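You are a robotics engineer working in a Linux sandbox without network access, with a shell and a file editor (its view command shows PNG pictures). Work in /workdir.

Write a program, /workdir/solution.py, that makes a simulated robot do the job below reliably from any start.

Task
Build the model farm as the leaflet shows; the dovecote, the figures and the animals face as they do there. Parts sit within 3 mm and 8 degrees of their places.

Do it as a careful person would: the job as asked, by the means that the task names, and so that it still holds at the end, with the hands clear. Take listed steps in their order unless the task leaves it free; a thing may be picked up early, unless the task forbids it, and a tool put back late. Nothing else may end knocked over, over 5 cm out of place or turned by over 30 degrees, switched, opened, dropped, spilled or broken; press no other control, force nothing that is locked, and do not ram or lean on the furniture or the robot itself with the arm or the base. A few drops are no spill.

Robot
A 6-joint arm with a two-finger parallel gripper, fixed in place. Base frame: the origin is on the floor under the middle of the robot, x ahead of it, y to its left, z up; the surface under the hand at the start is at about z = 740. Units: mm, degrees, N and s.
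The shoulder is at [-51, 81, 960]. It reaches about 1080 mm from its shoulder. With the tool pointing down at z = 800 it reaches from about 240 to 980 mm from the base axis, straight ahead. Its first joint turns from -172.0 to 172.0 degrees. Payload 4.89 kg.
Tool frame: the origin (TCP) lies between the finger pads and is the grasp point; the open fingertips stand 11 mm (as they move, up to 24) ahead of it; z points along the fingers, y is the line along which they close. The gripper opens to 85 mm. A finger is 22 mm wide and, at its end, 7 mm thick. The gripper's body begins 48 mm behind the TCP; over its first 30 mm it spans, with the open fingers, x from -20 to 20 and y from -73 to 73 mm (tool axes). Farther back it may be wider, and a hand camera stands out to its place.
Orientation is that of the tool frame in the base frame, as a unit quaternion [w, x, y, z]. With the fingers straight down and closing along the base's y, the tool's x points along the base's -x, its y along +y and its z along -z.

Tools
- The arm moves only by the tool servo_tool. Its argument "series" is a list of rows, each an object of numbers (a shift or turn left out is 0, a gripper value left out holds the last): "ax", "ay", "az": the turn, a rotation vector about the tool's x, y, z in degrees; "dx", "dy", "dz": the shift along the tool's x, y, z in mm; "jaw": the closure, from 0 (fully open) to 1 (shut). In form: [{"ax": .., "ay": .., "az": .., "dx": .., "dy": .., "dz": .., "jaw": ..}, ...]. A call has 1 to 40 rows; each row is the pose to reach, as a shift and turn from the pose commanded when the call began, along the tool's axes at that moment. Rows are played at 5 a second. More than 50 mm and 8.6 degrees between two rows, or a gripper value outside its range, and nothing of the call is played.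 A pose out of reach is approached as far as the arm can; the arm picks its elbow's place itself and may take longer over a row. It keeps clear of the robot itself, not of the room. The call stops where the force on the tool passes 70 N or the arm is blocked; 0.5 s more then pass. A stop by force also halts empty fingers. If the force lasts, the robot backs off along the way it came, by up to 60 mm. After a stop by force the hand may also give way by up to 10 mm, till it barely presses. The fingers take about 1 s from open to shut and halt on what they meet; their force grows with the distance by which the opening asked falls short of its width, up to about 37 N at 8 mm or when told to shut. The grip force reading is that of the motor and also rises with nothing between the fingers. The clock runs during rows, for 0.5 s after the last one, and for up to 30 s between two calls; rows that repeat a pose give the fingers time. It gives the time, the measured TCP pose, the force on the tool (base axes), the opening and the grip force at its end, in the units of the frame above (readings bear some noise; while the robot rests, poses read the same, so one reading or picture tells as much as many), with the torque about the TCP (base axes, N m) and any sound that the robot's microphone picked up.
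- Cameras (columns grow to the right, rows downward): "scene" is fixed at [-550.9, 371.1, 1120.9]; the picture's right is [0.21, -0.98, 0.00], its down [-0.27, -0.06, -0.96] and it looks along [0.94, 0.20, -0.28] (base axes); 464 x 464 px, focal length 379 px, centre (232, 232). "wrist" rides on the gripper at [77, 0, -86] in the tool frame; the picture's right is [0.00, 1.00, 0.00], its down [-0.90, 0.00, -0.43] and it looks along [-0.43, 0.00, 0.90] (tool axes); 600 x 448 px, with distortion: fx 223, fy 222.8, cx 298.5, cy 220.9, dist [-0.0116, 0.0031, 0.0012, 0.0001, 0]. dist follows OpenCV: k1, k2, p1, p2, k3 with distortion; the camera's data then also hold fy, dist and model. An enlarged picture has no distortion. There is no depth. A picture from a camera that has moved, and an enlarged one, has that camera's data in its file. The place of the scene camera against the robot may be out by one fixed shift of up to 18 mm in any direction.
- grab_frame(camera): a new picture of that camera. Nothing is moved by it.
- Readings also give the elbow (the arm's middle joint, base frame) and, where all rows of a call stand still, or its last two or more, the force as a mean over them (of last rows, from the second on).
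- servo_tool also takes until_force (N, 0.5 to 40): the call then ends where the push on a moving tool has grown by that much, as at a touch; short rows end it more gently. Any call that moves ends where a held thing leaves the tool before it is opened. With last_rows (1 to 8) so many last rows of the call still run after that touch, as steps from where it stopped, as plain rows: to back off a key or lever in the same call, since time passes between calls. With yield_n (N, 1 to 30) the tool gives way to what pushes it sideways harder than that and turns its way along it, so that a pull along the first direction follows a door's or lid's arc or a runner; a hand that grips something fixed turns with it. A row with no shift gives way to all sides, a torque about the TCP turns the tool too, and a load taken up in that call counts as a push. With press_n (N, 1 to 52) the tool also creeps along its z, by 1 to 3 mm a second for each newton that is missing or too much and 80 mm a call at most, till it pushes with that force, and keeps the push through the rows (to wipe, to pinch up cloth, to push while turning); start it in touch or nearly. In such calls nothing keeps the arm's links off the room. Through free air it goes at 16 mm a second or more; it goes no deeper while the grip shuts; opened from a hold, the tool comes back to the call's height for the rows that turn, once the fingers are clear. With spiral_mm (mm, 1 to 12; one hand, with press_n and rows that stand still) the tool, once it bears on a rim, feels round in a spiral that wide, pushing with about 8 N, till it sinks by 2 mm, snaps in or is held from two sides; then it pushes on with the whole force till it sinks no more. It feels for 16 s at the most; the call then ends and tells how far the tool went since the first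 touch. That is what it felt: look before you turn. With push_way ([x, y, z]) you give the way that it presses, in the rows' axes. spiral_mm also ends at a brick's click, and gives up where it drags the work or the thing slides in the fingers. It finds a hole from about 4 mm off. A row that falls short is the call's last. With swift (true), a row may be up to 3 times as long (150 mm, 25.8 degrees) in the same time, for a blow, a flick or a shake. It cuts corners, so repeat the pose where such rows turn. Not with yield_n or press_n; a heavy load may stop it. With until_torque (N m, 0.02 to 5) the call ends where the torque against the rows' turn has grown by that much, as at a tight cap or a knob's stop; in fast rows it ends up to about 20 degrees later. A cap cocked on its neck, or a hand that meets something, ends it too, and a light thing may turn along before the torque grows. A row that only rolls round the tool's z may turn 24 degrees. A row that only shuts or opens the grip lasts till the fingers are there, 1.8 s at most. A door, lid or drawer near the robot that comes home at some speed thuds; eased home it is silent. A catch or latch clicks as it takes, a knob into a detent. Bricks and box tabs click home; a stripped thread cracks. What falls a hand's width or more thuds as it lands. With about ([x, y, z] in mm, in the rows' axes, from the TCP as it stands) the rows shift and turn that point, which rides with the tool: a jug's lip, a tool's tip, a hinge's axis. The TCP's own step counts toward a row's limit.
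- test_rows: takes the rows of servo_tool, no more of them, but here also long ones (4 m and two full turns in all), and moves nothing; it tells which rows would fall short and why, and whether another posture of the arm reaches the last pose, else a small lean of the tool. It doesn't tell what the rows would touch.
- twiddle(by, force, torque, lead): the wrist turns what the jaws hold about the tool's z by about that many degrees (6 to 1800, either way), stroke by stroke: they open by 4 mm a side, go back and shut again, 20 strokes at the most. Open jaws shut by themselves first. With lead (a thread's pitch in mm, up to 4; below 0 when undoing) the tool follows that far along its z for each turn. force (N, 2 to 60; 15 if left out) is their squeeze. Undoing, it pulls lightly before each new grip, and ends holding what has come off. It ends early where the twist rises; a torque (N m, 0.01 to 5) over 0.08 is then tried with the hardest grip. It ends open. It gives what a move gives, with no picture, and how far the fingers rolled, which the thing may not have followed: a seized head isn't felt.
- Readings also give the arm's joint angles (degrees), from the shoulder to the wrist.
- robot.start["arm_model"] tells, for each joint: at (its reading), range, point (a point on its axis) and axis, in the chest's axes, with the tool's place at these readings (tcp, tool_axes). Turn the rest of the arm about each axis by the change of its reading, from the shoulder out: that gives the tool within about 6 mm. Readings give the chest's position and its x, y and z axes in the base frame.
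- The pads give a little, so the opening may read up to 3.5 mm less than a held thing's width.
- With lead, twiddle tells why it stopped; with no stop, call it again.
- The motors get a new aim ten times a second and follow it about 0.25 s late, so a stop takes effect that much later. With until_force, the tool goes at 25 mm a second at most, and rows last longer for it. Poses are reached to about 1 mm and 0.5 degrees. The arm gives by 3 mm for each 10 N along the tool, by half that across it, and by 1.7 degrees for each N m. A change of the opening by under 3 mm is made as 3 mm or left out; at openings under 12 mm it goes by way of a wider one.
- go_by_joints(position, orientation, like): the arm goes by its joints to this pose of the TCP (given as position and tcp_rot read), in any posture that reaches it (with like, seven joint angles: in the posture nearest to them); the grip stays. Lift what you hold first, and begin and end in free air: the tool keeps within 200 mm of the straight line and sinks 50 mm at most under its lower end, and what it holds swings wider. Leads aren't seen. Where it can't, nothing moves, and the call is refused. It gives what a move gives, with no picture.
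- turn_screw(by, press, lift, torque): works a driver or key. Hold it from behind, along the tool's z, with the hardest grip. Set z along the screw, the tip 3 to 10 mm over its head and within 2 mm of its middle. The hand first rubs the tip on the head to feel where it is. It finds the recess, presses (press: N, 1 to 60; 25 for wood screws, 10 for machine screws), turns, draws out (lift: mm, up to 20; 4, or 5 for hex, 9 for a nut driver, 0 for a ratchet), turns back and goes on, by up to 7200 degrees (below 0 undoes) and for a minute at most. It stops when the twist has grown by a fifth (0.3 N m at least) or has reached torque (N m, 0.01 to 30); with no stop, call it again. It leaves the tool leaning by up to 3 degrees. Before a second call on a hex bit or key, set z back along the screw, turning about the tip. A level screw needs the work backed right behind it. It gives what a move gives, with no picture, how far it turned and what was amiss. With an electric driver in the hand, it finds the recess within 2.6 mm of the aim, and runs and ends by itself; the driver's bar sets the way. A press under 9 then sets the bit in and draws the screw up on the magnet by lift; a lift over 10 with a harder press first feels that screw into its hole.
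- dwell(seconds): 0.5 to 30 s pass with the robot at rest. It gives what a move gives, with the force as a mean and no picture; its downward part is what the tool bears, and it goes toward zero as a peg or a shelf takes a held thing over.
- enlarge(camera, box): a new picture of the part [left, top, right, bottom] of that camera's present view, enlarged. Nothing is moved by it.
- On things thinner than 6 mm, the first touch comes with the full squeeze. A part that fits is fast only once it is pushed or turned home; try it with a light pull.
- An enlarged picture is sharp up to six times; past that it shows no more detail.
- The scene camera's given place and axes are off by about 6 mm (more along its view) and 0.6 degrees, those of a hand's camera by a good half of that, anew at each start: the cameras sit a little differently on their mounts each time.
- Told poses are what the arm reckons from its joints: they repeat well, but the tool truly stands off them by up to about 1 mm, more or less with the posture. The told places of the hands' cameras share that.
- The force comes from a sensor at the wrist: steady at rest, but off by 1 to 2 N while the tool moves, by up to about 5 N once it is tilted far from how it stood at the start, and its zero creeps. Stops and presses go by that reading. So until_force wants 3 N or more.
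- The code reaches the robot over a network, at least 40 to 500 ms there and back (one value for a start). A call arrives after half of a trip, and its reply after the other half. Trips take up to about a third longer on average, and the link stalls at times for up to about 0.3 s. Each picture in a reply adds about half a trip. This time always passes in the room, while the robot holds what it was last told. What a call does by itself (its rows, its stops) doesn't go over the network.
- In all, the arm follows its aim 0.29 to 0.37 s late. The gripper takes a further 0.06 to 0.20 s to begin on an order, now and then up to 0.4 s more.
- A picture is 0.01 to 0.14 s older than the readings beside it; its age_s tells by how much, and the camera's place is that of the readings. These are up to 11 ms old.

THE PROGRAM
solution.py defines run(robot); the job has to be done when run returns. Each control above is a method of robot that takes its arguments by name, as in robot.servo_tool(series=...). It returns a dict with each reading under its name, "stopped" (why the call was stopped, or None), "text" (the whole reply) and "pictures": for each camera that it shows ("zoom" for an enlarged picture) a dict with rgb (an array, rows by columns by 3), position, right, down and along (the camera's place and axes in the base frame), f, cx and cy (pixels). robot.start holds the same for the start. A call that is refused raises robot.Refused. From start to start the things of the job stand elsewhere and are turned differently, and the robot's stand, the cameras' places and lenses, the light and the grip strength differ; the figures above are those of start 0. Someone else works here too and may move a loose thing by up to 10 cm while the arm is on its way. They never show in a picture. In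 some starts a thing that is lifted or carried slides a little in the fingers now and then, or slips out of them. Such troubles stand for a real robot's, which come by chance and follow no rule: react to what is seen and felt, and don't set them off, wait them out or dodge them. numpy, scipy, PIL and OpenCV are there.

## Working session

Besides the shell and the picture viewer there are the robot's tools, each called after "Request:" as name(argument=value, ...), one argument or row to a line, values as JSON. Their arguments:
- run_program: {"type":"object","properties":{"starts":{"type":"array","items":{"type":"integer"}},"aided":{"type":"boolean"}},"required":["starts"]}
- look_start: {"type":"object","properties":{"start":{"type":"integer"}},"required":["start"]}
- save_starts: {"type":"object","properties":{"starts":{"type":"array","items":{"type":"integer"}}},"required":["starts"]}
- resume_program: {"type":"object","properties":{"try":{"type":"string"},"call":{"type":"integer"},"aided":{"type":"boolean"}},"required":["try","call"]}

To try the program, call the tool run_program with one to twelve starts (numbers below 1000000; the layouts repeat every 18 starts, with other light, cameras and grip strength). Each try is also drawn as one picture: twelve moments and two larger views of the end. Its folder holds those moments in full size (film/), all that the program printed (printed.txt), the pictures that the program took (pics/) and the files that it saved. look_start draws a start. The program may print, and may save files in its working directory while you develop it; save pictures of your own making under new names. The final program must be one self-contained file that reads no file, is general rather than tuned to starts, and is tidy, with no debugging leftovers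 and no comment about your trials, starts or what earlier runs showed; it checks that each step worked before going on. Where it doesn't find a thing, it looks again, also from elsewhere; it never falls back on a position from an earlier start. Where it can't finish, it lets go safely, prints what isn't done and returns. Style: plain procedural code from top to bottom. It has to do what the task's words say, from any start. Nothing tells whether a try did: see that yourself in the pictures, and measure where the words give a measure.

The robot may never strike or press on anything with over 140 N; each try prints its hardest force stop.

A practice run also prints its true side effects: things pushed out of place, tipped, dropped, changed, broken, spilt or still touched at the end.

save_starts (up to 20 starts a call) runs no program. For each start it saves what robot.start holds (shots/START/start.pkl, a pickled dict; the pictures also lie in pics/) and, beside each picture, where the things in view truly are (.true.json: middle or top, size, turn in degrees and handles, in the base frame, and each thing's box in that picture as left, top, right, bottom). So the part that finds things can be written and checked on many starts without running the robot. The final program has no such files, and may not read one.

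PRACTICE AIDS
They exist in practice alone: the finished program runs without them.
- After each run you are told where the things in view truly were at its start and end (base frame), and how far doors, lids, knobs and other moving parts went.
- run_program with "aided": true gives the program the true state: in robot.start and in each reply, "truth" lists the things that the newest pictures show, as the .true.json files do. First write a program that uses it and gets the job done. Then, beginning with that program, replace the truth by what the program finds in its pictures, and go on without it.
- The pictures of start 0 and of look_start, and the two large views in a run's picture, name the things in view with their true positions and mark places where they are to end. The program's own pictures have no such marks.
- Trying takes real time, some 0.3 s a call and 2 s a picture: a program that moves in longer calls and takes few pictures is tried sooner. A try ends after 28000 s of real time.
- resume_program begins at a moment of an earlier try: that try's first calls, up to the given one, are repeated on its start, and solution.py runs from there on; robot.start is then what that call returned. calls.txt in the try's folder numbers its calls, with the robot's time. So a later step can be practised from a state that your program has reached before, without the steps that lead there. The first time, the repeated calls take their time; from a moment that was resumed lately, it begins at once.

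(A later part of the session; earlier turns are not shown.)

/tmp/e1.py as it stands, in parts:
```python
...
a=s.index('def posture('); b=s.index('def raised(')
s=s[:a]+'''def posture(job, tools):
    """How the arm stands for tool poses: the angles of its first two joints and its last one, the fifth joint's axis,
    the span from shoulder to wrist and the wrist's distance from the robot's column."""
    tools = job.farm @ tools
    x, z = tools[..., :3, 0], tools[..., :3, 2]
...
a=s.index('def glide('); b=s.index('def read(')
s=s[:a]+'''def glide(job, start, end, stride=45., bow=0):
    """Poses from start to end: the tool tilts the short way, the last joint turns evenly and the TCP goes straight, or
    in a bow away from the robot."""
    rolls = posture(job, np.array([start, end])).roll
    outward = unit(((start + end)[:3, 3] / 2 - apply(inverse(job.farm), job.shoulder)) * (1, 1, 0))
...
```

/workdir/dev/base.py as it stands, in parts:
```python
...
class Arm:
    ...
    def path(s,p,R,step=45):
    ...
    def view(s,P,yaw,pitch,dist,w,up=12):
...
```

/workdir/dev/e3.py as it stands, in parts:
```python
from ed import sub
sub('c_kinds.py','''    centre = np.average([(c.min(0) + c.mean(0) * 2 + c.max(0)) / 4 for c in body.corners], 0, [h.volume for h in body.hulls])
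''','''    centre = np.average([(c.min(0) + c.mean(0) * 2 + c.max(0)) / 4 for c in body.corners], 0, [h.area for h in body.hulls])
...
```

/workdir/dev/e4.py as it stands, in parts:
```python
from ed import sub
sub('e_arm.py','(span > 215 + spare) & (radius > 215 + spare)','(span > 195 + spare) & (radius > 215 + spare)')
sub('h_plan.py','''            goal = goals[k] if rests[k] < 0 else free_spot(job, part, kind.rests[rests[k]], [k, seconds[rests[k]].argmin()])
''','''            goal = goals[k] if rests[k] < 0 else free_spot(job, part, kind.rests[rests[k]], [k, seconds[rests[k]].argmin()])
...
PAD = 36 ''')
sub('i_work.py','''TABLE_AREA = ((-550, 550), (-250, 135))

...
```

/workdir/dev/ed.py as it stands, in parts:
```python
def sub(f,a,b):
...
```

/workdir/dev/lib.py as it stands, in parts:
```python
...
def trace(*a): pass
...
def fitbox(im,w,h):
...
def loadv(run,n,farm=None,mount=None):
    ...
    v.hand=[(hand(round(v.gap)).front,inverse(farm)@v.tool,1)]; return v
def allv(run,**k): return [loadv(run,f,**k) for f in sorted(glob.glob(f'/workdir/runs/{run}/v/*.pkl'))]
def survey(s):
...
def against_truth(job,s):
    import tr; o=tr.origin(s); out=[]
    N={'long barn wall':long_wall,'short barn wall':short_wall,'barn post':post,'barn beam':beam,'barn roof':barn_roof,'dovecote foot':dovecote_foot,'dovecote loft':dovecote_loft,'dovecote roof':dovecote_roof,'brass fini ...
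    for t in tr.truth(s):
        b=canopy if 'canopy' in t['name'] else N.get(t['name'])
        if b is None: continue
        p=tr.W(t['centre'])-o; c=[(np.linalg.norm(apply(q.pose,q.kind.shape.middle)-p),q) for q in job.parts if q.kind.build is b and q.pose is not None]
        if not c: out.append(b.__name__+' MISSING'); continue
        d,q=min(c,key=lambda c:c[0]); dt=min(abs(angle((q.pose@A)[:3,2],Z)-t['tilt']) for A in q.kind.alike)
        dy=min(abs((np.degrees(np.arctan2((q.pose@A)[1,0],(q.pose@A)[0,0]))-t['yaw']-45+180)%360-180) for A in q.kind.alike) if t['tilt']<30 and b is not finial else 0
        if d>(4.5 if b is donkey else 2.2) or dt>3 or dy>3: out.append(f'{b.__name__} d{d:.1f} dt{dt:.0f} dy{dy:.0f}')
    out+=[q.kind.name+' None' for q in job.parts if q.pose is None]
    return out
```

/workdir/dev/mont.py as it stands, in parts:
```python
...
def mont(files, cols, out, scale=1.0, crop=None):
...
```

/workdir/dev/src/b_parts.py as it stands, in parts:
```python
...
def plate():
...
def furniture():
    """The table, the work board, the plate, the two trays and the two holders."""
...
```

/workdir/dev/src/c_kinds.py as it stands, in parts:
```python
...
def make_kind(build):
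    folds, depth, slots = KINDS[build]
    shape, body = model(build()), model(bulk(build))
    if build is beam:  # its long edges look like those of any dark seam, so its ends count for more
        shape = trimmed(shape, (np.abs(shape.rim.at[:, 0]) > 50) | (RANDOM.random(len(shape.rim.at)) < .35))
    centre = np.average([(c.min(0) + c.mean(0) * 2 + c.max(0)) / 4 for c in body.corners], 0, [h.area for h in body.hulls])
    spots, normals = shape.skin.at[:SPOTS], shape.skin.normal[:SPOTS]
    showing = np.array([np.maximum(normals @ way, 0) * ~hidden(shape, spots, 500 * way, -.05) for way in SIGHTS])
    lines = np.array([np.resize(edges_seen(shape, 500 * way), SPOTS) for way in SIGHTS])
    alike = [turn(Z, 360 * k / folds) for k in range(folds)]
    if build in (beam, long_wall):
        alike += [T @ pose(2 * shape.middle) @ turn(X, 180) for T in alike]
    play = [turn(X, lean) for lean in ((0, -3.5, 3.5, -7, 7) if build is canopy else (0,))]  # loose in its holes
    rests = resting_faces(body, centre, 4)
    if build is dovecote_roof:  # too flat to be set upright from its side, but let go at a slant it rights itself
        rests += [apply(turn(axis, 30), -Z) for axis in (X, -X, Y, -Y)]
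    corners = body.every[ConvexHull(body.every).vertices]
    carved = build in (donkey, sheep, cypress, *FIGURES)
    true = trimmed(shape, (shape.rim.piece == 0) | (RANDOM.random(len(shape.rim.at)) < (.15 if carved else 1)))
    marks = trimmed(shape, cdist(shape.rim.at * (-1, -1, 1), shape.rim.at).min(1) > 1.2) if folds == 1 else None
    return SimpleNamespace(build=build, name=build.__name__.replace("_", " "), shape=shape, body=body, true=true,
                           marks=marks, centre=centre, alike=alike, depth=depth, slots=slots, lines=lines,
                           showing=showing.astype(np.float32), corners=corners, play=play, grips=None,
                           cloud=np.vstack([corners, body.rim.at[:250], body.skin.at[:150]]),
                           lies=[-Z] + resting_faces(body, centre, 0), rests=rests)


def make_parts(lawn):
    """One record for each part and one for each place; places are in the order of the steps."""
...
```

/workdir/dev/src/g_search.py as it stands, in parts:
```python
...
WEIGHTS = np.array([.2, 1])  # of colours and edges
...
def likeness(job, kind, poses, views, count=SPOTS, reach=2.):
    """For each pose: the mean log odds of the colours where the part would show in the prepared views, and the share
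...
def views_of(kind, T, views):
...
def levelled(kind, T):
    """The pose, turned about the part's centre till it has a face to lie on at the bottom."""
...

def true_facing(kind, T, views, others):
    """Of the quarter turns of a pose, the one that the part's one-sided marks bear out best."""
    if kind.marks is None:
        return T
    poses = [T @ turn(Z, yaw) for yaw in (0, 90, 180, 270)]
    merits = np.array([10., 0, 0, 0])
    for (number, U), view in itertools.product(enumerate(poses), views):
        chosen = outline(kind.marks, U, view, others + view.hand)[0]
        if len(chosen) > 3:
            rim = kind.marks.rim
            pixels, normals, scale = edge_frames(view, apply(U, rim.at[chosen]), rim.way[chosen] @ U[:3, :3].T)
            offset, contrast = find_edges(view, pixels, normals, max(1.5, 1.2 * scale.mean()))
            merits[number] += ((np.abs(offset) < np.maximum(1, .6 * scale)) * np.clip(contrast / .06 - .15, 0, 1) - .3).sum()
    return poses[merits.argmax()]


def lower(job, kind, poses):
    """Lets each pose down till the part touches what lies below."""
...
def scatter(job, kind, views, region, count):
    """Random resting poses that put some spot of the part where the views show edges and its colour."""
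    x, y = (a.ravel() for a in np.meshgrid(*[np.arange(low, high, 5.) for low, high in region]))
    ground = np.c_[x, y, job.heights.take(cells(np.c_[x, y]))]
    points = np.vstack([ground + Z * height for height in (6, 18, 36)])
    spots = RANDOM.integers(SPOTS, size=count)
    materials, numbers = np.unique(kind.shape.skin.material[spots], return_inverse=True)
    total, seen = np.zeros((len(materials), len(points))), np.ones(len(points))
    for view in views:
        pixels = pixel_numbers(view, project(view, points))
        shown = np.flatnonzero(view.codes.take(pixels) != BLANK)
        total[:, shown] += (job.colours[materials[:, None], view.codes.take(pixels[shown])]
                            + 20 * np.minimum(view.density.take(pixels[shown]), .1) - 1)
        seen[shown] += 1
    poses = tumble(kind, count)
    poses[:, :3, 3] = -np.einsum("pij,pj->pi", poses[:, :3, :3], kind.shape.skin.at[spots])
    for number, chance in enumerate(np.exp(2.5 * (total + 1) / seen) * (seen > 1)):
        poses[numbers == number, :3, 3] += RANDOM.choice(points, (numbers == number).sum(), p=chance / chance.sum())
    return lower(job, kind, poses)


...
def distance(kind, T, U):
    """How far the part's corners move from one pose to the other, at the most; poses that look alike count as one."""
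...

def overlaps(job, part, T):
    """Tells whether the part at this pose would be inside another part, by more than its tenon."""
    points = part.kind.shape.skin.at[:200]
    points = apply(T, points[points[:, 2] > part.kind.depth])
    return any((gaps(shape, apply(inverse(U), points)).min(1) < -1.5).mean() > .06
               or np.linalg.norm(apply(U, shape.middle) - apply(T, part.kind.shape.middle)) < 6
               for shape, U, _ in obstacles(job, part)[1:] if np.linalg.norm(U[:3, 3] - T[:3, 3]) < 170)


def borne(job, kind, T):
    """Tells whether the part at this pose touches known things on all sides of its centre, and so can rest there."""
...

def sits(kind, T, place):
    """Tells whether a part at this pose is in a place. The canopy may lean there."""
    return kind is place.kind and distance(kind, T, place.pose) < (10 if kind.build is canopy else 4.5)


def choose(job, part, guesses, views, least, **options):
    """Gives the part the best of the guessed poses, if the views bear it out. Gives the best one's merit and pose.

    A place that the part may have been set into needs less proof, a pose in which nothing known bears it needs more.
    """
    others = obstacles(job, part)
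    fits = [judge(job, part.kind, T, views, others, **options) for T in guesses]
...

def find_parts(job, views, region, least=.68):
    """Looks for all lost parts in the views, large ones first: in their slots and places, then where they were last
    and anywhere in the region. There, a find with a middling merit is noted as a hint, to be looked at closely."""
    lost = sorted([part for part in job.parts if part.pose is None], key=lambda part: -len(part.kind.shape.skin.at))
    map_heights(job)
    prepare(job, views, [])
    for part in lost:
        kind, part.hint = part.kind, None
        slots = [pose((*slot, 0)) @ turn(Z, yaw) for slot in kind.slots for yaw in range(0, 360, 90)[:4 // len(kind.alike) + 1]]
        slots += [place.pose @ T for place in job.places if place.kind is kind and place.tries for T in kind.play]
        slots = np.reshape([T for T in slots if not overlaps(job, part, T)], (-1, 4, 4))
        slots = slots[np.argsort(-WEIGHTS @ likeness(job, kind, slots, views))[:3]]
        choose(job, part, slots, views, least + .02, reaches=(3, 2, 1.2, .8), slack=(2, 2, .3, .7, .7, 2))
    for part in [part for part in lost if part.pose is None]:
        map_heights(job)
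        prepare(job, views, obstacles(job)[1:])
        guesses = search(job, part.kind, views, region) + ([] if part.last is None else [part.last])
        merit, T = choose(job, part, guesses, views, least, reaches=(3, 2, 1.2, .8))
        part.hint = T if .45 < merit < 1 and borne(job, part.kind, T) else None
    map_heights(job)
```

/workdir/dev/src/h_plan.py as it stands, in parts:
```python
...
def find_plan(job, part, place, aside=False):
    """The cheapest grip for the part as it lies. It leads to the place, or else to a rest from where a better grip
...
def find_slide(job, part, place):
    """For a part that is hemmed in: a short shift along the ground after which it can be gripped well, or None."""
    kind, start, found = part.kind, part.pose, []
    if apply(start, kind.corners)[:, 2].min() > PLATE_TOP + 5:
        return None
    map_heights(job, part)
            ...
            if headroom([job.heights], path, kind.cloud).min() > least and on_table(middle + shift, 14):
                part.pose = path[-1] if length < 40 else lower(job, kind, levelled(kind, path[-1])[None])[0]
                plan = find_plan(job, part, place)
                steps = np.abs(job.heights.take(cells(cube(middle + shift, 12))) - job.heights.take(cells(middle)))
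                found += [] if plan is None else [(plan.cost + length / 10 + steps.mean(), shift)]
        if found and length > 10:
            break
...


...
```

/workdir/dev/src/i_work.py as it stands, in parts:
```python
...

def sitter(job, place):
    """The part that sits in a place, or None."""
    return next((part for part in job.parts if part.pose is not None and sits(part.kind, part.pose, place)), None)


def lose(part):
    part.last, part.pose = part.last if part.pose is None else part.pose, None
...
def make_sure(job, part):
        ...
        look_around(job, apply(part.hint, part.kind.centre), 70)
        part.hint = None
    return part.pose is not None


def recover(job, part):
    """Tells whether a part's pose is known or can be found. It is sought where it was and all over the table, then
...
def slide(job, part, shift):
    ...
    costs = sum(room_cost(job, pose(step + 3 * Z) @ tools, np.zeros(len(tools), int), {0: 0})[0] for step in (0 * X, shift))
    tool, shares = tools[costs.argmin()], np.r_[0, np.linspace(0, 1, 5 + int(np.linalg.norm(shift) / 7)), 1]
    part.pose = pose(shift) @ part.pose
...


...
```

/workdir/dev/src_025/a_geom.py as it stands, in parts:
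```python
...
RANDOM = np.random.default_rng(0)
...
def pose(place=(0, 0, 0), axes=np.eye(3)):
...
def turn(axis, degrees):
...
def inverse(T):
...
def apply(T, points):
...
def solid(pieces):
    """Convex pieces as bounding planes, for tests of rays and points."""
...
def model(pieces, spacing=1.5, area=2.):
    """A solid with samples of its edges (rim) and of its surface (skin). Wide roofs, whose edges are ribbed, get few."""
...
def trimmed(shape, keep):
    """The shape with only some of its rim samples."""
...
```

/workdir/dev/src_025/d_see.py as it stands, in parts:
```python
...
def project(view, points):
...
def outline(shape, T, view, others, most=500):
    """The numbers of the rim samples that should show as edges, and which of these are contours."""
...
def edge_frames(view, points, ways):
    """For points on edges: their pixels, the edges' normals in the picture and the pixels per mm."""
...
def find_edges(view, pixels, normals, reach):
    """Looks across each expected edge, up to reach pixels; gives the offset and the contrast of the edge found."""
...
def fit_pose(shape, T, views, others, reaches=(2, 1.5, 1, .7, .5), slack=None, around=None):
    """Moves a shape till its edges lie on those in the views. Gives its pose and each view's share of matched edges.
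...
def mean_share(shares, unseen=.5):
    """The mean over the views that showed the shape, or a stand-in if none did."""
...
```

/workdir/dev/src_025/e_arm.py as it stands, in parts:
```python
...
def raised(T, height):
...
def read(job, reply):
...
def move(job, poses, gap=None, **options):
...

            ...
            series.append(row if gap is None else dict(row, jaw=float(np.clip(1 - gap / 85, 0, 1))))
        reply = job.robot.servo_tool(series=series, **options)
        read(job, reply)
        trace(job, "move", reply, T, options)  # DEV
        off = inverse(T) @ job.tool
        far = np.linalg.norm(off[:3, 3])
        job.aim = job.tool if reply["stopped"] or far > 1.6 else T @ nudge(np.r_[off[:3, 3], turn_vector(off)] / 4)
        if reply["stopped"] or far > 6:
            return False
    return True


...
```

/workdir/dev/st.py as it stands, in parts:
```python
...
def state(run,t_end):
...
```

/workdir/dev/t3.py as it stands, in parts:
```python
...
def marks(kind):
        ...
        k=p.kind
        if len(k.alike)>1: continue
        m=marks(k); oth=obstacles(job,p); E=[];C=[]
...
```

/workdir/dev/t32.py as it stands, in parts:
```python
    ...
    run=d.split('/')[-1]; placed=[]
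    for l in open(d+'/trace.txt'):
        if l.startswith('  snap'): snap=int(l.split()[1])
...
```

```bash
cd /workdir/dev; cat > t34.py <<'E'
# facing data in groups of views (surveys and look-arounds)
from lib import *
import re, collections
parts,places=make_parts(model(plate(),area=1e4)); K={p.kind.name:p.kind for p in parts}
def data(kind,T,view,others):
    out=[]
    for y in (0,90,180,270):
        U=T@turn(Z,y); chosen=outline(kind.marks,U,view,others+view.hand)[0]; h=h2=0; s=view.f/np.linalg.norm(view.eye-T[:3,3])
        if len(chosen)>3:
            rim=kind.marks.rim; p,nn,sc=edge_frames(view,apply(U,rim.at[chosen]),rim.way[chosen]@U[:3,:3].T)
            o,c=find_edges(view,p,nn,max(1.5,1.2*sc.mean())); h=((np.abs(o)<np.maximum(1,.6*sc))*np.clip(c/.06-.15,0,1)).sum()
        out.append((h,len(chosen),s))
    return np.array(out)
R=[]
F=[(solid(furniture()),np.eye(4),-.1)]
cands=[(p.kind,p.pose) for p in places]+[(k,pose((*s,0))) for k in K.values() for s in k.slots]+[(K['dovecote loft'],pose((200,-150,0)))]
for d in sys.argv[1:]:
    run=d.split('/')[-1]; snaps=[]; groups=[]
    for l in open(d+'/trace.txt'):
        if l.startswith('  snap'): snaps.append(int(l.split()[1]))
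        elif l.startswith('['):
            if '] plate' in l and len(snaps)>=4 and snaps[0]>20: groups.append(snaps)
            if 'routes' not in l: snaps=[]
    for g in groups[:1]+groups[1:][::max(1,len(groups)//8)]+groups[-1:]:
        vs=[loadv(run,n) for n in g]; here=[]
        for k,T in cands:
            w=views_of(k,T,vs)
            if len(w)<2: continue
            U,sh=fit_pose(k.shape,T,w,F,(1.5,1,.8),(1,1,.3,.7,.7,2))
            if mean_share(sh,0)>.5: here.append((k,U,w))
        for k,T,w in here:
            if k.marks is None: continue
            oth=F+[(q.shape,U,.5) for q,U,_ in here if U is not T]
            T,sh=fit_pose(k.shape,T,w,oth,(1.5,1,.8),(1,1,.3,.7,.7,2))
            if mean_share(sh,0)>.62 and np.isfinite(sh).sum()>1: R.append((run,g[-1],k.name,int(T[2,3]>5),np.array([data(k,T,v,oth) for v in w])))
pickle.dump(R,open('facing2.pkl','wb')); print(len(R))
E
time python t34.py ../runs/02[3-7]_start*; cat > t35.py <<'E'
import pickle, numpy as np, collections
R=pickle.load(open('facing2.pkl','rb'))
def M(D,base): return ((D[...,0]-base*D[...,1])*(D[...,1]>3)).sum(0)
for base in (.3,.4,.5,.55):
  for bias in (5,10,20):
    ff=collections.Counter(); miss=collections.Counter(); n=collections.Counter()
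    for run,snap,name,stage,D in R:
        m=M(D,base); n[name]+=1; ff[name]+=m[1:].max()>m[0]+bias
        miss[name]+=any((m+bias*np.eye(4)[p]).argmax()!=0 for p in (1,2,3))
    print(base,bias,'false',{k[:8]+k[-1]:int(v) for k,v in ff.items() if v},'| unfixed',{k[:8]+k[-1]:int(v) for k,v in miss.items() if v})
print(n)
for name in n:
    D=np.concatenate([r[4] for r in R if r[2]==name])
    print(name,[(f'{lo}-{hi}',round(d[:,0,0].sum()/max(1,d[:,0,1].sum()),2),round(d[:,1:,0].sum()/max(1,d[:,1:,1].sum()),2)) for lo,hi in((0,1.3),(1.3,1.8),(1.8,2.5),(2.5,9)) for d in [D[(D[:,0,2]>lo)&(D[:,0,2]<=hi)]] if len(d)])
E
python t35.py | sed 's/np.float64//g'
```

```text
716
0.3 5 false {'dovecotet': 7, 'shepherdd': 1, 'flower sr': 1} | unfixed {'dovecotet': 20, 'shepherdd': 1, 'flower sr': 1}
0.3 10 false {'dovecotet': 5, 'flower sr': 1} | unfixed {'dovecotet': 22, 'shepherdd': 2, 'flower sr': 1, 'donkeyy': 1}
0.3 20 false {'dovecotet': 4, 'flower sr': 1} | unfixed {'dovecotet': 33, 'shepherdd': 3, 'flower sr': 1, 'hen keepr': 2, 'donkeyy': 2}
0.4 5 false {'dovecotet': 5, 'flower sr': 1} | unfixed {'dovecotet': 20, 'flower sr': 1}
0.4 10 false {'dovecotet': 4, 'flower sr': 1} | unfixed {'dovecotet': 21, 'shepherdd': 1, 'flower sr': 1}
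0.4 20 false {'dovecotet': 3} | unfixed {'dovecotet': 35, 'shepherdd': 3, 'flower sr': 1, 'hen keepr': 7, 'donkeyy': 1}
0.5 5 false {'dovecotet': 3} | unfixed {'dovecotet': 20, 'flower sr': 1}
0.5 10 false {'dovecotet': 3} | unfixed {'dovecotet': 29, 'shepherdd': 1, 'flower sr': 1, 'hen keepr': 1}
0.5 20 false {'dovecotet': 3} | unfixed {'dovecotet': 42, 'shepherdd': 6, 'flower sr': 1, 'hen keepr': 9}
0.55 5 false {'dovecotet': 3} | unfixed {'dovecotet': 21, 'shepherdd': 1, 'flower sr': 1}
0.55 10 false {'dovecotet': 3} | unfixed {'dovecotet': 30, 'shepherdd': 2, 'flower sr': 1, 'hen keepr': 6}
0.55 20 false {'dovecotet': 3} | unfixed {'dovecotet': 46, 'shepherdd': 6, 'flower sr': 3, 'hen keepr': 10}
Counter({'shepherd': 144, 'dovecote foot': 135, 'dovecote loft': 129, 'flower seller': 126, 'hen keeper': 83, 'sheep': 72, 'donkey': 27})
dovecote foot [('0-1.3', (0.92), (0.34)), ('1.3-1.8', (0.72), (0.3))]
dovecote loft [('0-1.3', (0.91), (0.16)), ('1.3-1.8', (0.8), (0.09))]
sheep [('0-1.3', (0.82), (0.25)), ('1.3-1.8', (0.9), (0.26))]
shepherd [('0-1.3', (0.78), (0.33)), ('1.3-1.8', (0.71), (0.35))]
flower seller [('0-1.3', (0.69), (0.38)), ('1.3-1.8', (0.68), (0.4))]
hen keeper [('0-1.3', (0.63), (0.34)), ('1.3-1.8', (0.63), (0.36))]
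donkey [('0-1.3', (0.71), (0.25)), ('1.3-1.8', (0.86), (0.25))]
real	2m13.245s
user	2m15.887s
sys	0m0.316s
```

```bash
cd /workdir/dev; python - <<'E'
import pickle, numpy as np, collections
R=pickle.load(open('facing2.pkl','rb'))
np.set_printoptions(suppress=True,linewidth=200,precision=0)
def M(D,base): return ((D[...,0]-base*D[...,1])*(D[...,1]>3)).sum(0)
for run,snap,name,stage,D in R:
    m=M(D,.5)
    if m[0]-m[1:].max()<5: print(run,snap,name,stage,len(D),m,D[...,0].sum(0),D[...,1].sum(0))
E
sed -n 1,148p src/b_parts.py | grep -n "def dovecote_foot" -A22
```

```text
025_start2536 356 dovecote loft 0 2 [  2.   0. -26. -47.] [ 5.  0. 37. 16.] [  5.   0. 125. 125.]
026_start3602 111 dovecote loft 0 3 [ 21.   0.  24. -82.] [49.  0. 86.  9.] [ 59.   0. 125. 181.]
026_start3602 342 flower seller 0 3 [ -2.   1. -23.  -4.] [ 9. 57. 40. 26.] [ 23. 112. 127.  60.]
026_start3602 434 dovecote loft 0 2 [  3.   0. -16. -46.] [ 7.  0. 46. 13.] [  8.   0. 125. 118.]
026_start3604 81 dovecote loft 0 2 [  4.   0.   8. -53.] [10.  0. 71.  9.] [ 13.   0. 125. 125.]
026_start3604 120 dovecote loft 0 3 [   2.    0.  -42. -103.] [ 8.  0. 83. 16.] [ 13.   0. 250. 237.]
026_start3607 190 dovecote loft 0 2 [ -3.   0. -29. -15.] [ 0.  0. 33.  3.] [  7.   0. 125.  37.]
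026_start3611 130 dovecote loft 0 2 [  3.   0. -30. -56.] [ 9.  0. 32.  6.] [ 12.   0. 125. 123.]
026_start3611 149 dovecote loft 0 2 [   3.    0.    2. -105.] [ 8.  0.  4. 18.] [ 13.   0.   4. 246.]
026_start3611 168 dovecote loft 0 2 [   3.    0.   56. -112.] [  8.   0. 119.  11.] [ 13.   0. 125. 246.]
026_start3611 236 dovecote loft 0 2 [  36.    0.   62. -115.] [ 99.   0. 125.  10.] [128.   0. 125. 250.]
026_start3617 203 dovecote loft 0 2 [  0.   0.   0. -99.] [ 0.  0.  0. 19.] [  0.   0.   0. 236.]
026_start3617 222 dovecote loft 0 2 [  0.   0. -18. -54.] [ 0.  0. 44.  9.] [  0.   0. 125. 125.]
026_start3617 276 dovecote loft 0 2 [  0.   0.  52. -98.] [  0.   0. 104.  27.] [  0.   0. 104. 250.]
026_start3617 527 dovecote loft 0 2 [  0.   0. -22. -55.] [ 0.  0. 41.  7.] [  0.   0. 125. 125.]
026_start3617 543 dovecote loft 0 2 [  0.   0. -22. -55.] [ 0.  0. 40.  8.] [  0.   0. 125. 125.]
026_start3617 543 dovecote loft 0 2 [  0.   0. -22. -55.] [ 0.  0. 40.  8.] [  0.   0. 125. 125.]
027_start3602 641 dovecote foot 0 4 [ 15.  -6.  15. -26.] [46. 16. 83. 36.] [ 62.  43. 137. 124.]
027_start3607 179 dovecote loft 0 2 [  2.   0. -37. -97.] [10.  0. 25. 28.] [ 17.   0. 125. 250.]
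027_start3607 244 dovecote loft 0 2 [  0.   0. -29. -42.] [ 0.  0. 34. 13.] [  0.   0. 125. 111.]
027_start3611 410 dovecote loft 0 2 [  48.    0.   48. -108.] [111.   0. 111.  11.] [128.   0. 125. 239.]
027_start3621 147 dovecote loft 0 2 [  0.   0. -20. -53.] [ 0.  0. 43.  9.] [  0.   0. 125. 125.]
36:def dovecote_foot():
37-    return [box(STONE, (48, 48, 60)), opening(RECESS, (32.9, 33.1), (0, 0, 60)), arch(BLUE, 0, -24, 18.2, 10.4, 43.9)]
38-
39-
40-def dovecote_loft():
41-    return ([box(STONE, (32, 32, 9)), box(STONE, (48, 48, 42), (0, 0, 8)), opening(RECESS, (33, 33), (0, 0, 50)),
42-             box(LEAF, (42, 1, 5.3), (0, -23.9, 16.6))] + [arch(BLACK, x, -24, 8, 23.5, 36) for x in (-13, 0, 13)])
43-
44-
45-def dovecote_roof():
46-    slopes = np.vstack([box(TILE, (56, 56, 10.5), (0, 0, 8.5))[1], box(TILE, (16, 16, 1), (0, 0, 34.1))[1]])
47-    return [box(TILE, (32, 32, 9)), hull(TILE, slopes), box(TILE, (16, 16, 13), (0, 0, 34)),
48-            opening(BLACK, 7.2, (0, 0, 47))]
49-
50-
51-def finial():
52-    return [lathe(BRASS, [(2.1, 0), (2.7, 1), (3.0, 13)]), lathe(BRASS, [(7, 12.0), (7, 22.1), (2.5, 25.5)]),
53-            egg(BRASS, (0, 0, 29.0), (4.4, 4.5, 4.4)), lathe(BRASS, [(1.7, 31), (.5, 42)], sides=12)]
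54-
55-
56-def well():
57-    return [box(STONE, (38, 38, 32)), opening(BLACK, 16.1, (0, 0, 32))] + [opening(BLACK, 5.8, (x, 0, 32)) for x in (-13.9, 14.0)]
58-
```

```bash
cd /workdir/dev; cat > t36.py <<'E'
from lib import *
parts,places=make_parts(model(plate(),area=1e4)); K={p.kind.name:p.kind for p in parts}
k=K['dovecote loft']; ims=[]
for run,last in (('026_start3611',168),('026_start3617',276),('026_start3617',222),('026_start3611',236)):
    fs=sorted(glob.glob(f'/workdir/runs/{run}/v/*.pkl')); fs=[f for f in fs if int(f[-8:-4])<=last][-4:]
    for f in fs:
        v=loadv(run,f); T=pose((200,-150,0))
        if not views_of(k,T,[v]): continue
        p=project(v,apply(T,k.corners)); a=np.maximum(p.min(0)-12,0).astype(int); b=(p.max(0)+12).astype(int)
        im=fitbox(v.rgb[a[1]:b[1],a[0]:b[0],::-1][::-1,::-1].copy(),280,280); cv2.putText(im,f'{run[9:]} {f[-8:-4]} az{np.degrees(np.arctan2(*(v.eye-T[:3,3])[1::-1])):.0f}',(3,14),0,.5,(0,255,255),1); ims.append(im)
mont(ims,5,'m1.png')
E
python t36.py
```

```text
(no output)
```

View /workdir/dev/m1.png

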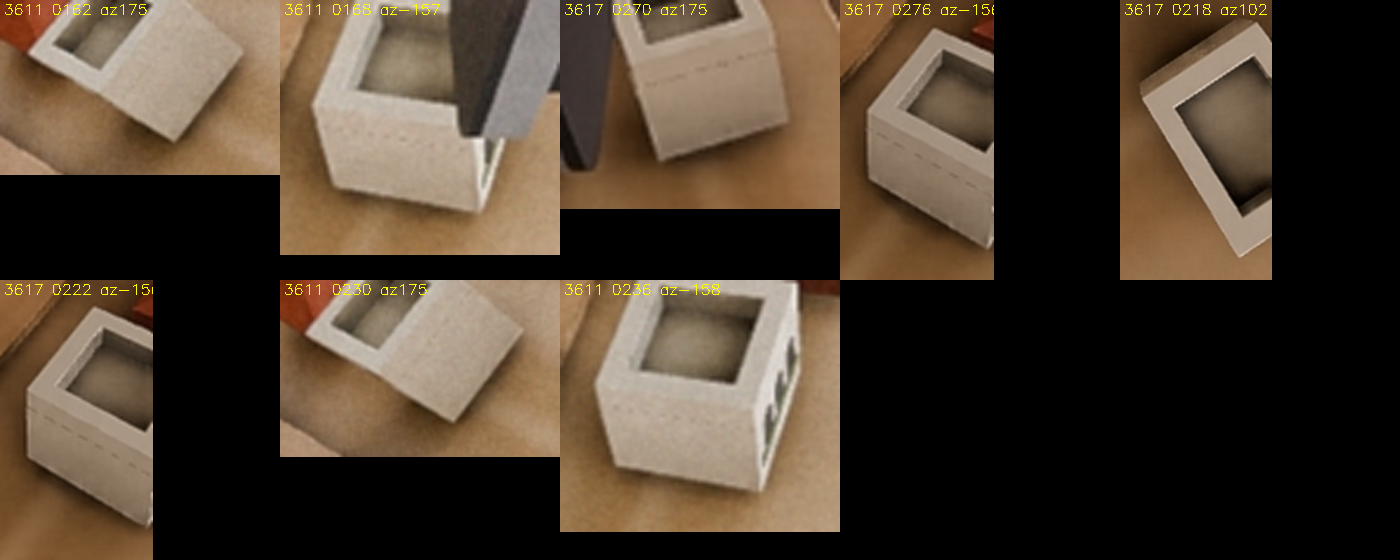

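```bash
cd /workdir/dev; python - <<'E'
from ed import sub
sub('g_search.py','''    """Of the quarter turns of a pose, the one that the part's one-sided marks bear out best."""
    if kind.marks is None:
        return T
    poses = [T @ turn(Z, yaw) for yaw in (0, 90, 180, 270)]
    merits = np.array([10., 0, 0, 0])
    for (number, U), view in itertools.product(enumerate(poses), views):
        chosen = outline(kind.marks, U, view, others + view.hand)[0]
        if len(chosen) > 3:
            rim = kind.marks.rim
            pixels, normals, scale = edge_frames(view, apply(U, rim.at[chosen]), rim.way[chosen] @ U[:3, :3].T)
            offset, contrast = find_edges(view, pixels, normals, max(1.5, 1.2 * scale.mean()))
            merits[number] += ((np.abs(offset) < np.maximum(1, .6 * scale)) * np.clip(contrast / .06 - .15, 0, 1) - .3).sum()
    return poses[merits.argmax()]
''','''    """Of the quarter turns of a pose, the one that the part's one-sided marks bear out best."""
    poses = [T @ turn(Z, yaw) for yaw in (0, 90, 180, 270)]
    if len(kind.alike) > 1:
        return T
    return poses[np.argmax([6 * (U is poses[0]) + sum(marks_seen(kind, U, view, others) for view in views) for U in poses])]
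''')
sub('g_search.py','''def true_facing(''','''def marks_seen(kind, T, view, others):
    """How many more of a part's one-sided marks are found than missed. Marks that fall on its other edges tell nothing."""
    rim, chosen = kind.shape.rim, outline(kind.shape, T, view, others + view.hand, 1500)[0]
    marked = kind.marks[chosen]
    if marked.sum() < 4 or marked.all():
        return 0
    pixels, normals, scale = edge_frames(view, apply(T, rim.at[chosen]), rim.way[chosen] @ T[:3, :3].T)
    offset, contrast = find_edges(view, pixels, normals, max(1.5, 1.2 * scale.mean()))
    found = (np.abs(offset) < np.maximum(1, .6 * scale)) * np.clip(contrast / .06 - .15, 0, 1)
    return (found - .45)[marked & (cdist(pixels, pixels[~marked]).min(1) > np.maximum(2, 1.3 * scale))].sum()


def true_facing(''')
sub('c_kinds.py','''    marks = trimmed(shape, cdist(shape.rim.at * (-1, -1, 1), shape.rim.at).min(1) > 1.2) if folds == 1 else None
''','''    marks = cdist(shape.rim.at * (-1, -1, 1), shape.rim.at).min(1) > 1.2
''')
import re
new='''def data(kind,T,view,others):
    out=[]
    for y in (0,90,180,270):
        U=T@turn(Z,y); rim=kind.shape.rim; chosen=outline(kind.shape,U,view,others+view.hand,1500)[0]; marked=kind.marks[chosen]; h=n=0
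        if marked.sum()>3 and not marked.all():
            p,nn,sc=edge_frames(view,apply(U,rim.at[chosen]),rim.way[chosen]@U[:3,:3].T)
            o,c=find_edges(view,p,nn,max(1.5,1.2*sc.mean())); f=((np.abs(o)<np.maximum(1,.6*sc))*np.clip(c/.06-.15,0,1)); use=marked&(cdist(p,p[~marked]).min(1)>np.maximum(2,1.3*sc)); h,n=f[use].sum(),use.sum()
        out.append((h,n,1))
    return np.array(out)
R=[]'''
for f in ('t32.py','t34.py'):
    s=open(f).read(); s=re.sub(r'def data\(.*?\nR=\[\]',lambda m:new,s,flags=re.S).replace('k.marks is None','len(k.alike)>1'); open(f,'w').write(s)
E
(python t32.py ../runs/02[2-7]_start* & python t34.py ../runs/02[3-7]_start*; wait); python - <<'E'
import pickle, numpy as np, collections
np.set_printoptions(suppress=True,linewidth=200,precision=0)
for f in ('facing.pkl','facing2.pkl'):
  R=[(a,b,c,d,D.reshape(-1,4,3)) for a,b,c,d,D in pickle.load(open(f,'rb')) if (a,b)!=('026_start3602',298)]
  def M(D,base): return ((D[...,0]-base*D[...,1])).sum(0)
  for base in (.35,.4,.45,.5):
    for bias in (4,8):
      ff=collections.Counter(); miss=collections.Counter(); n=collections.Counter()
      for run,snap,name,stage,D in R:
        m=M(D,base); n[name]+=1; ff[name]+=m[1:].max()>m[0]+bias
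        miss[name]+=any((m+bias*np.eye(4)[p]).argmax()!=0 for p in (1,2,3))
      print(base,bias,'false',{k[-6:]:int(v) for k,v in ff.items() if v},'| unfixed',{k[-6:]:int(v) for k,v in miss.items() if v})
  print('worst',sorted([(round(M(D,.45)[0]-M(D,.45)[1:].max()),name[-6:]) for run,snap,name,stage,D in R])[:8])
E
```

```text
336
716
0.35 4 false {'seller': 1} | unfixed {'e foot': 52, 'e loft': 9, 'seller': 5, 'keeper': 1}
0.35 8 false {} | unfixed {'e foot': 52, 'e loft': 9, 'seller': 5, 'keeper': 1}
0.4 4 false {} | unfixed {'e foot': 52, 'e loft': 9, 'seller': 4, 'keeper': 1}
0.4 8 false {} | unfixed {'e foot': 52, 'e loft': 9, 'seller': 5, 'keeper': 6}
0.45 4 false {} | unfixed {'e foot': 52, 'e loft': 9, 'seller': 3, 'keeper': 1}
0.45 8 false {} | unfixed {'e foot': 52, 'e loft': 9, 'seller': 4, 'keeper': 7}
0.5 4 false {} | unfixed {'e foot': 52, 'e loft': 9, 'seller': 1, 'keeper': 2}
0.5 8 false {} | unfixed {'e foot': 52, 'e loft': 9, 'epherd': 1, 'seller': 3, 'keeper': 13}
worst [(-2, 'keeper'), (0, 'e foot'), (0, 'e foot'), (0, 'e foot'), (0, 'e foot'), (0, 'e foot'), (0, 'e foot'), (0, 'e foot')]
0.35 4 false {'seller': 1} | unfixed {'e loft': 19, 'epherd': 2, 'seller': 1}
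0.35 8 false {'seller': 1} | unfixed {'e loft': 26, 'epherd': 2, 'seller': 1, 'donkey': 2}
0.4 4 false {'e loft': 1, 'seller': 1} | unfixed {'e loft': 19, 'epherd': 1, 'seller': 1}
0.4 8 false {} | unfixed {'e loft': 30, 'epherd': 1, 'seller': 1}
0.45 4 false {'e loft': 1, 'seller': 1} | unfixed {'e loft': 19, 'epherd': 1, 'seller': 1}
0.45 8 false {'e loft': 1} | unfixed {'e loft': 30, 'epherd': 1, 'seller': 1}
0.5 4 false {'e loft': 1} | unfixed {'e loft': 21, 'epherd': 1, 'seller': 1}
0.5 8 false {'e loft': 1} | unfixed {'e loft': 34, 'epherd': 2, 'seller': 1, 'keeper': 2}
worst [(-9, 'e loft'), (-4, 'seller'), (0, 'e loft'), (0, 'e loft'), (0, 'e loft'), (0, 'e loft'), (0, 'e loft'), (0, 'e loft')]
```

```bash
cd /workdir/dev; python - <<'E'
from ed import sub
sub('g_search.py','(found - .45)','(found - .4)')
sub('g_search.py','[6 * (U is poses[0])','[8 * (U is poses[0])')
sub('g_search.py','''    poses = [T @ turn(Z, yaw) for yaw in (0, 90, 180, 270)]
    if len(kind.alike) > 1:
        return T
''','''    if len(kind.alike) > 1:
        return T
    poses = [T @ turn(Z, yaw) for yaw in (0, 90, 180, 270)]
''')
sub('g_search.py','''    """Tells whether the part at this pose would be inside another part, by more than its tenon."""
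    points = part.kind.shape.skin.at[:200]
''','''    """Tells whether the part at this pose would be inside another part, by more than its tenon. In its place it may be
    inside the parts that it bears."""
    if any(place.tries and sits(part.kind, T, place) and sitter(job, place) is None for place in job.places):
        return False
    points = part.kind.shape.skin.at[:200]
''')
sub('i_work.py','''def sitter(job, place):
    """The part that sits in a place, or None."""
    return next((part for part in job.parts if part.pose is not None and sits(part.kind, part.pose, place)), None)


''','')
sub('g_search.py','''def sits(kind, T, place):
    """Tells whether a part at this pose is in a place. The canopy may lean there."""
    return kind is place.kind and distance(kind, T, place.pose) < (10 if kind.build is canopy else 4.5)


''','')
sub('g_search.py','''def overlaps(job''','''def sits(kind, T, place):
    """Tells whether a part at this pose is in a place. The canopy may lean there."""
    return kind is place.kind and distance(kind, T, place.pose) < (10 if kind.build is canopy else 4.5)


def sitter(job, place):
    """The part that sits in a place, or None."""
    return next((part for part in job.parts if part.pose is not None and sits(part.kind, part.pose, place)), None)


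def overlaps(job''')
sub('g_search.py','''enumerate(np.exp(2.5 * (total + 1) / seen) * (seen > 1)):''','''enumerate(np.exp(2.5 * (total + 1) / seen) * (seen > 1) + 1e-9):''')
sub('g_search.py','''def find_parts(job''','''def usual_poses(job, kind):
    """A part's poses in its slots, and in each place where it may have been set: fully home, or cocked on the rim."""
    poses = [pose((*slot, 0)) @ turn(Z, yaw) for slot in kind.slots for yaw in range(0, 360, 90)[:4 // len(kind.alike) + 1]]
    mouth = pose(kind.depth * Z)
    cocked = [raised(mouth @ turn(axis, 13) @ inverse(mouth), 5) for axis in (X, -X, Y, -Y)]
    return poses + [place.pose @ T for place in job.places if place.kind is kind and place.tries for T in kind.play + cocked]


def find_parts(job''')
sub('g_search.py','''        kind, part.hint = part.kind, None
        slots = [pose((*slot, 0)) @ turn(Z, yaw) for slot in kind.slots for yaw in range(0, 360, 90)[:4 // len(kind.alike) + 1]]
        slots += [place.pose @ T for place in job.places if place.kind is kind and place.tries for T in kind.play]
        slots = np.reshape([T for T in slots if not overlaps(job, part, T)], (-1, 4, 4))
        slots = slots[np.argsort(-WEIGHTS @ likeness(job, kind, slots, views))[:3]]
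        choose(job, part, slots, views, least + .02, reaches=(3, 2, 1.2, .8), slack=(2, 2, .3, .7, .7, 2))
''','''        part.hint = None
        usual = np.reshape([T for T in usual_poses(job, part.kind) if not overlaps(job, part, T)], (-1, 4, 4))
        usual = usual[np.argsort(-WEIGHTS @ likeness(job, part.kind, usual, views))[:5]]
        choose(job, part, usual, views, least + .02, reaches=(3, 2, 1.2, .8), slack=(2, 2, .3, .7, .7, 2))
''')
sub('h_plan.py','''                part.pose = path[-1] if length < 40 else lower(job, kind, levelled(kind, path[-1])[None])[0]
''','''                flat = lower(job, kind, levelled(kind, path[-1])[None])[0]
                part.pose = flat if borne(job, kind, flat) else path[-1]
''')
sub('h_plan.py','''[(plan.cost + length / 10 + steps.mean(), shift)]''','''[(plan.cost + length / 10 + steps.mean() + RANDOM.uniform(0, 4), shift)]''')
sub('i_work.py','''np.linspace(0, 1, 5 + int(np.linalg.norm(shift) / 7)), 1]''','''np.linspace(0, 1, min(5 + int(np.linalg.norm(shift) / 2), 34)), 1]''')
sub('e_arm.py','''        reply = job.robot.servo_tool(series=series, **options)
        read(job, reply)
        trace(job, "move", reply, T, options)  # DEV
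''','''        try:
            reply = job.robot.servo_tool(series=series, **options)
        except job.robot.Refused:
            trace(job, "note REFUSED")  # DEV
            job.aim = job.tool
            return False
        read(job, reply)
        trace(job, "move", reply, T, options)  # DEV
''')
E
cat st.py
```

```text
# the job's state at a moment of a run, rebuilt offline
import os; os.environ['OMP_NUM_THREADS']=os.environ['OPENBLAS_NUM_THREADS']='1'
from lib import *
import lib,re
cv2.setNumThreads(1)
def state(run,t_end):
    fs=sorted(glob.glob(f'/workdir/runs/{run}/v/*.pkl')); vs=[loadv(run,f) for f in fs[:31]]
    job=fakejob(0,vs[:1]+vs[2:]); job.stand=find_leaflet(job,vs[7:])
    c=f'/tmp/st_{run}.pkl'
    if not os.path.exists(c):
        find_parts(job,vs[7:],((-560,550),(-254,135))); pickle.dump([p.pose for p in job.parts],open(c,'wb'))
    for p,T in zip(job.parts,pickle.load(open(c,'rb'))): p.pose=T
    snaps=[]; cur=None
    for l in open(f'/workdir/runs/{run}/trace.txt'):
        m=re.match(r'\[(\d+)s',l)
        if m and int(m[1])>=t_end: break
        if l.startswith('  snap'): snaps.append(int(l.split()[1]))
        m=re.search(r'PLAN (.*) (True|False) (.*)',l)
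        if m:
            n=[float(x) for x in re.findall(r'-?\d+\.?\d*',m[3])]; fr,to=np.array(n[-6:-3]),np.array(n[-3:])
            cur=min([p for p in job.parts if p.kind.name==m[1]],key=lambda p:20 if p.pose is None else np.linalg.norm(p.pose[:3,3]-fr)); lose(cur); stage=0
        if '] down' in l: stage=1
        if '] there' in l and stage: cur.pose=pose(to)
    close_in(job); map_heights(job); return job,cur,snaps
if __name__=='__main__':
    run,t,n,x,y,r=sys.argv[1],*map(int,sys.argv[2:7])
    job,part,snaps=state(run,t)
    if len(sys.argv)>7: part=next(p for p in job.parts if p.kind.name==sys.argv[7] and p.pose is None)
    vs=[loadv(run,k) for k in snaps[-n:]]
    lib.trace=lambda job,*a: print(*[np.round(x,1) if isinstance(x,np.ndarray) else x for x in a][:5])
    t=time.time(); find_parts(job,vs,((x-r,x+r),(y-r,y+r)))
    if part.pose is not None:
        place=next(p for p in job.places if p.kind is part.kind and sitter(job,p) is None)
        pl=find_plan(job,part,place); print('plan',pl and (pl.final,round(pl.cost),pl.width),'' if pl else find_slide(job,part,place),round(time.time()-t))
        pickle.dump([p.pose for p in job.parts],open('/tmp/last_state.pkl','wb'))
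```

```bash
cd /workdir/dev; cat > t37.py <<'E'
from st import *
lib.trace=lambda job,*a: print(*[np.round(x,1) if isinstance(x,np.ndarray) else x for x in a][:7])
job,part,snaps=state('027_start3621',1179)
for p in job.places: p.tries=1
vs=[loadv('027_start3621',k) for k in snaps[-4:]]
print([p.kind.name for p in job.parts if p.pose is None])
find_parts(job,vs,((10,150),(-25,115)))
place=next(p for p in job.places if p.kind is part.kind); pl=find_plan(job,part,place); print(pl and (pl.final,round(pl.cost),pl.width))
job,part,snaps=state('027_start3602',1169)
for p in job.places[:8]: p.tries=1
lose(sitter(job,job.places[4]))
for p in job.parts:
    if p.kind.name=='barn roof': p.pose=pose((-38,-114,14))@turn(Z,137)
vs=[loadv('027_start3602',k) for k in snaps[-4:]]
print([p.kind.name for p in job.parts if p.pose is None])
find_parts(job,vs,((-100,100),(-100,100)))
E
python t37.py 2>&1 | cut -c1-250
```

```text
leaflet 0.535735011100769 [ 92. 184.] -6.000000000000002
choose barn roof
choose long wall 1.25 [-275.   81.    0.] t0 y0; 0.22 [-275.   81.    0.] t0 y90;
choose dovecote foot 1.25 [220.  65.  -0.] t0 y0; 1.17 [220.  65.  -0.] t0 y-180; 1.14 [220.  65.  -0.] t0 y-90; 1.10 [220.  65.  -0.] t0 y90;
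choose dovecote loft
choose dovecote roof
choose beam
choose short wall 1.08 [-390.   80.    0.] t0 y-0; 1.07 [-390.   80.    0.] t0 y180; 0.38 [-388.   80.    0.] t0 y87; 0.14 [-390.    5.    0.] t0 y3; 0.11 [-390.    5.    0.] t0 y-177;
choose short wall 0.14 [-390.    5.    0.] t0 y3; 0.11 [-390.    5.    0.] t0 y-177; 0.04 [-390.    5.   -0.] t0 y90;
choose well 1.28 [300.  65.  -0.] t0 y180; 1.27 [300.  65.  -0.] t0 y-0; 1.13 [300.  65.  -0.] t0 y90;
choose cypress 1.20 [375.  10.   0.] t0 y90; 1.19 [375.  10.   0.] t0 y-0; 1.17 [375.  80.   0.] t0 y0; 1.16 [375.  80.   0.] t0 y90;
choose cypress 1.17 [375.  80.   0.] t0 y0; 1.16 [375.  80.   0.] t0 y90;
choose donkey -0.02 [-220.   10.    0.] t0 y-0; -0.05 [-219.   10.   -0.] t0 y-180; -0.12 [-220.   10.    0.] t0 y90; -0.14 [-220.   10.    0.] t0 y-90;
choose flower seller 0.93 [265. -19.   0.] t0 y-0; 0.70 [265. -20.   0.] t0 y90; 0.67 [265. -20.   0.] t0 y180; 0.65 [265. -20.   0.] t0 y-91;
choose shepherd 1.02 [210. -20.   0.] t0 y0; 0.87 [210. -20.   0.] t0 y179; 0.82 [210. -19.   0.] t0 y-91; 0.82 [210. -20.   0.] t0 y90;
choose hen keeper 1.03 [320. -10.   0.] t0 y-0; 0.90 [320. -10.   0.] t0 y-90; 0.88 [320. -10.   0.] t0 y180; 0.88 [320. -10.   0.] t0 y90;
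choose canopy
choose sheep 1.14 [325. -70.  -0.] t0 y0; 0.68 [325. -70.  -0.] t0 y-180; 0.48 [325. -69.  -0.] t0 y90; 0.45 [325. -70.   0.] t0 y-90;
choose post 1.10 [-325.   10.    0.] t0 y0; 1.10 [-325.   10.    0.] t0 y90; 1.09 [-275.   10.    0.] t0 y0; 1.08 [-275.   10.    0.] t0 y90;
choose post 1.09 [-275.   10.    0.] t0 y0; 1.07 [-275.   10.    0.] t0 y90;
choose finial
choose barn roof 1.01 [-381. -148.    0.] t0 y28; 0.90 [-381. -148.    1.] t1 y28; 0.27F [293. 150. 121.] t112 y-2; 0.26F [309. 153. 115.] t92 y113; 0.23F [299. 156. 135.] t88 y-61;
choose dovecote loft 1.23 [ 200. -150.   -0.] t0 y-0; 1.18 [ 200. -150.   -0.] t0 y90; 1.12 [ 200. -150.   -0.] t0 y180; 1.11 [ 200. -150.   -0.] t0 y-90; 0.38 [ 293. -285.   20.] t100 y92;
choose dovecote roof 1.28 [ 285. -155.   -0.] t0 y-90;
choose beam 0.98 [ -75. -235.   -4.] t84 y-2; 0.95 [ -74. -224.   -3.] t92 y-2; 0.82 [ -74. -223.    1.] t101 y-2; 0.75 [ -74. -226.   -2.] t78 y-2; 0.70F [ -15. -242.   60.] t71 y-117;
choose short wall 1.16 [-415.  -30.    0.] t0 y70; 0.29 [ 334. -253.    6.] t86 y1; 0.15 [ 330. -257.   13.] t93 y6; 0.27F [ 336. -329.   21.] t101 y179; 0.17F [ 336. -254.   20.] t99 y179;
choose donkey 1.12 [-194. -106.    1.] t0 y100; 0.40 [206. 139.  78.] t173 y166; 0.37F [213. 120. 106.] t148 y-32; 0.37F [145. 135.  92.] t175 y145; 0.36F [207. 142.  72.] t89 y-1;
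choose canopy 1.13 [ 423. -157.  -12.] t17 y84; 0.69 [ 426. -141.   -7.] t26 y85; 0.34 [206.  71. 101.] t134 y160; 0.41F [206. 125. 102.] t147 y-21; 0.39F [193. 107.  69.] t132 y-9;
choose finial 1.09 [-103. -138.    0.] t0 y10; 0.37 [ 340. -297.    5.] t113 y-43; 0.36 [ 333. -259.  -11.] t21 y166; 0.36 [-496. -265.   31.] t168 y-14; 0.30 [ 345. -260.   28.] t168 y-148;
['dovecote loft']
choose dovecote loft 0.76 [80. 42. 67.] t13 y0; 0.69 [80. 45. 62.] t0 y0; 0.62 [78. 45. 67.] t13 y1; 0.60 [82. 46. 67.] t13 y1; 0.57 [80. 48. 67.] t13 y1;
(np.True_, 2, np.int64(48))
leaflet 0.6221148371696472 [216. 168.] -7.000000000000001
choose barn roof
choose long wall 1.16 [-275.   81.    0.] t0 y-0; 0.25 [-275.   81.   -0.] t0 y90;
choose dovecote foot 1.27 [220.  65.  -0.] t0 y-0; 1.22 [220.  65.  -0.] t0 y180; 1.18 [220.  65.  -0.] t0 y90; 1.15 [220.  65.  -0.] t0 y-90;
choose dovecote loft
choose dovecote roof
choose beam
choose short wall 1.20 [-390.    6.   -0.] t0 y180; 1.20 [-390.    6.   -0.] t0 y-0; 0.25 [-390.    5.    0.] t0 y91; 0.05 [-390.   80.   -0.] t0 y-0; 0.02 [-390.   80.   -0.] t0 y180;
choose short wall 0.05 [-390.   80.   -0.] t0 y-0; 0.02 [-390.   80.   -0.] t0 y180; -0.02 [-389.   79.   -0.] t0 y90;
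choose well 1.22 [300.  65.  -0.] t0 y0; 1.21 [300.  65.  -0.] t0 y-180; 1.10 [300.  65.  -0.] t0 y90;
choose cypress 1.19 [375.  80.   0.] t0 y90; 1.19 [375.  10.   0.] t0 y90; 1.19 [375.  80.   0.] t0 y-0; 1.19 [375.  10.   0.] t0 y-0;
choose cypress 1.19 [375.  10.   0.] t0 y90; 1.19 [375.  10.   0.] t0 y-0;
choose donkey 0.98 [-220.   10.    0.] t0 y-0; 0.69 [-220.   11.    0.] t0 y-180; 0.40 [-220.   10.    0.] t0 y89; 0.34 [-220.   10.    0.] t0 y-90;
choose flower seller 0.95 [265. -20.   0.] t0 y-0; 0.76 [264. -20.   0.] t1 y90; 0.70 [265. -20.   0.] t0 y180; 0.69 [265. -20.  -0.] t0 y-91;
choose shepherd 1.00 [210. -20.   0.] t0 y0; 0.83 [210. -20.   0.] t0 y-180; 0.82 [210. -20.   0.] t0 y90; 0.82 [210. -20.   0.] t0 y-90;
choose hen keeper 1.06 [320. -10.   0.] t0 y0; 0.95 [320. -10.   0.] t0 y-90; 0.94 [320. -10.   0.] t0 y90; 0.90 [320. -10.   0.] t0 y180;
choose canopy
choose sheep 1.15 [326. -71.   0.] t0 y-1; 0.80 [323. -71.   0.] t0 y179; 0.41 [325. -70.   0.] t0 y-91; 0.40 [325. -70.  -0.] t0 y90;
choose post 1.19 [-275.   11.    0.] t0 y0; 1.18 [-275.   11.    0.] t0 y90; 1.06 [-325.   11.   -0.] t0 y90; 1.05 [-325.   11.   -0.] t0 y-0;
choose post 1.09 [-325.   11.   -0.] t0 y90; 1.08 [-325.   11.   -0.] t0 y-0;
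choose finial
choose barn roof 0.95 [-305. -119.    0.] t1 y-0; 0.92 [-305. -119.    0.] t1 y-1; 0.89 [-305. -120.    0.] t0 y1; 0.85 [-304. -118.    0.] t2 y-3; 0.77 [-305. -120.    0.] t1 y177;
choose dovecote loft 1.27 [ 200. -150.    0.] t0 y0; 1.21 [ 200. -150.   -0.] t0 y180; 1.18 [ 200. -150.    0.] t0 y-90; 1.18 [ 200. -150.    0.] t0 y90; 0.47F [197.  89.  69.] t64 y-15;
choose dovecote roof 1.23 [ 285. -155.    0.] t0 y180;
choose beam 0.57 [268. 141. 102.] t91 y6; 0.45 [285. 144. 117.] t88 y76; 0.42 [277. 139. 104.] t91 y35; 0.40 [282. 140. 111.] t91 y46; 0.38 [296. 138.  97.] t93 y86;
choose short wall 0.98 [-295.  -37.    0.] t0 y108; 0.32 [188. 118.  35.] t63 y-99; 0.23 [238.  73.  78.] t109 y82; 0.22F [371.  91. 175.] t173 y-21; 0.18F [382. 141. 126.] t164 y-95;
choose canopy 1.00 [ 394. -109.    6.] t78 y-102; 0.99 [ 394. -109.    6.] t78 y-102; 0.68 [ 394. -105.    8.] t78 y80; 0.59 [ 397. -105.   12.] t80 y-92; 0.22F [345. 184. 133.] t87 y-11;
choose finial 1.13 [  71. -144.    1.] t1 y-12; 0.50 [-408.  -24.   12.] t74 y81; 0.34 [-415.   -4.   45.] t145 y-101; 0.36F [186. 138.  62.] t102 y58; 0.35F [156. 167.  74.] t96 y-24;
['short wall', 'post']
choose short wall 1.00 [-134.   39.   10.] t0 y0; 0.49 [-16.  37.  15.] t13 y-0; 0.43 [-16.  42.  15.] t13 y0; 0.35 [-134.   36.   15.] t13 y-0; 0.28 [-137.   39.   15.] t13 y1;
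choose post 0.91 [-16.  -3.  10.] t0 y-0; 0.64 [-16.  -5.  15.] t13 y-0; 0.55 [-16.  -0.  15.] t13 y-0; 0.42 [-18.  -3.  15.] t13 y0; -0.25 [-275.   10.   -0.] t0 y-0;
```

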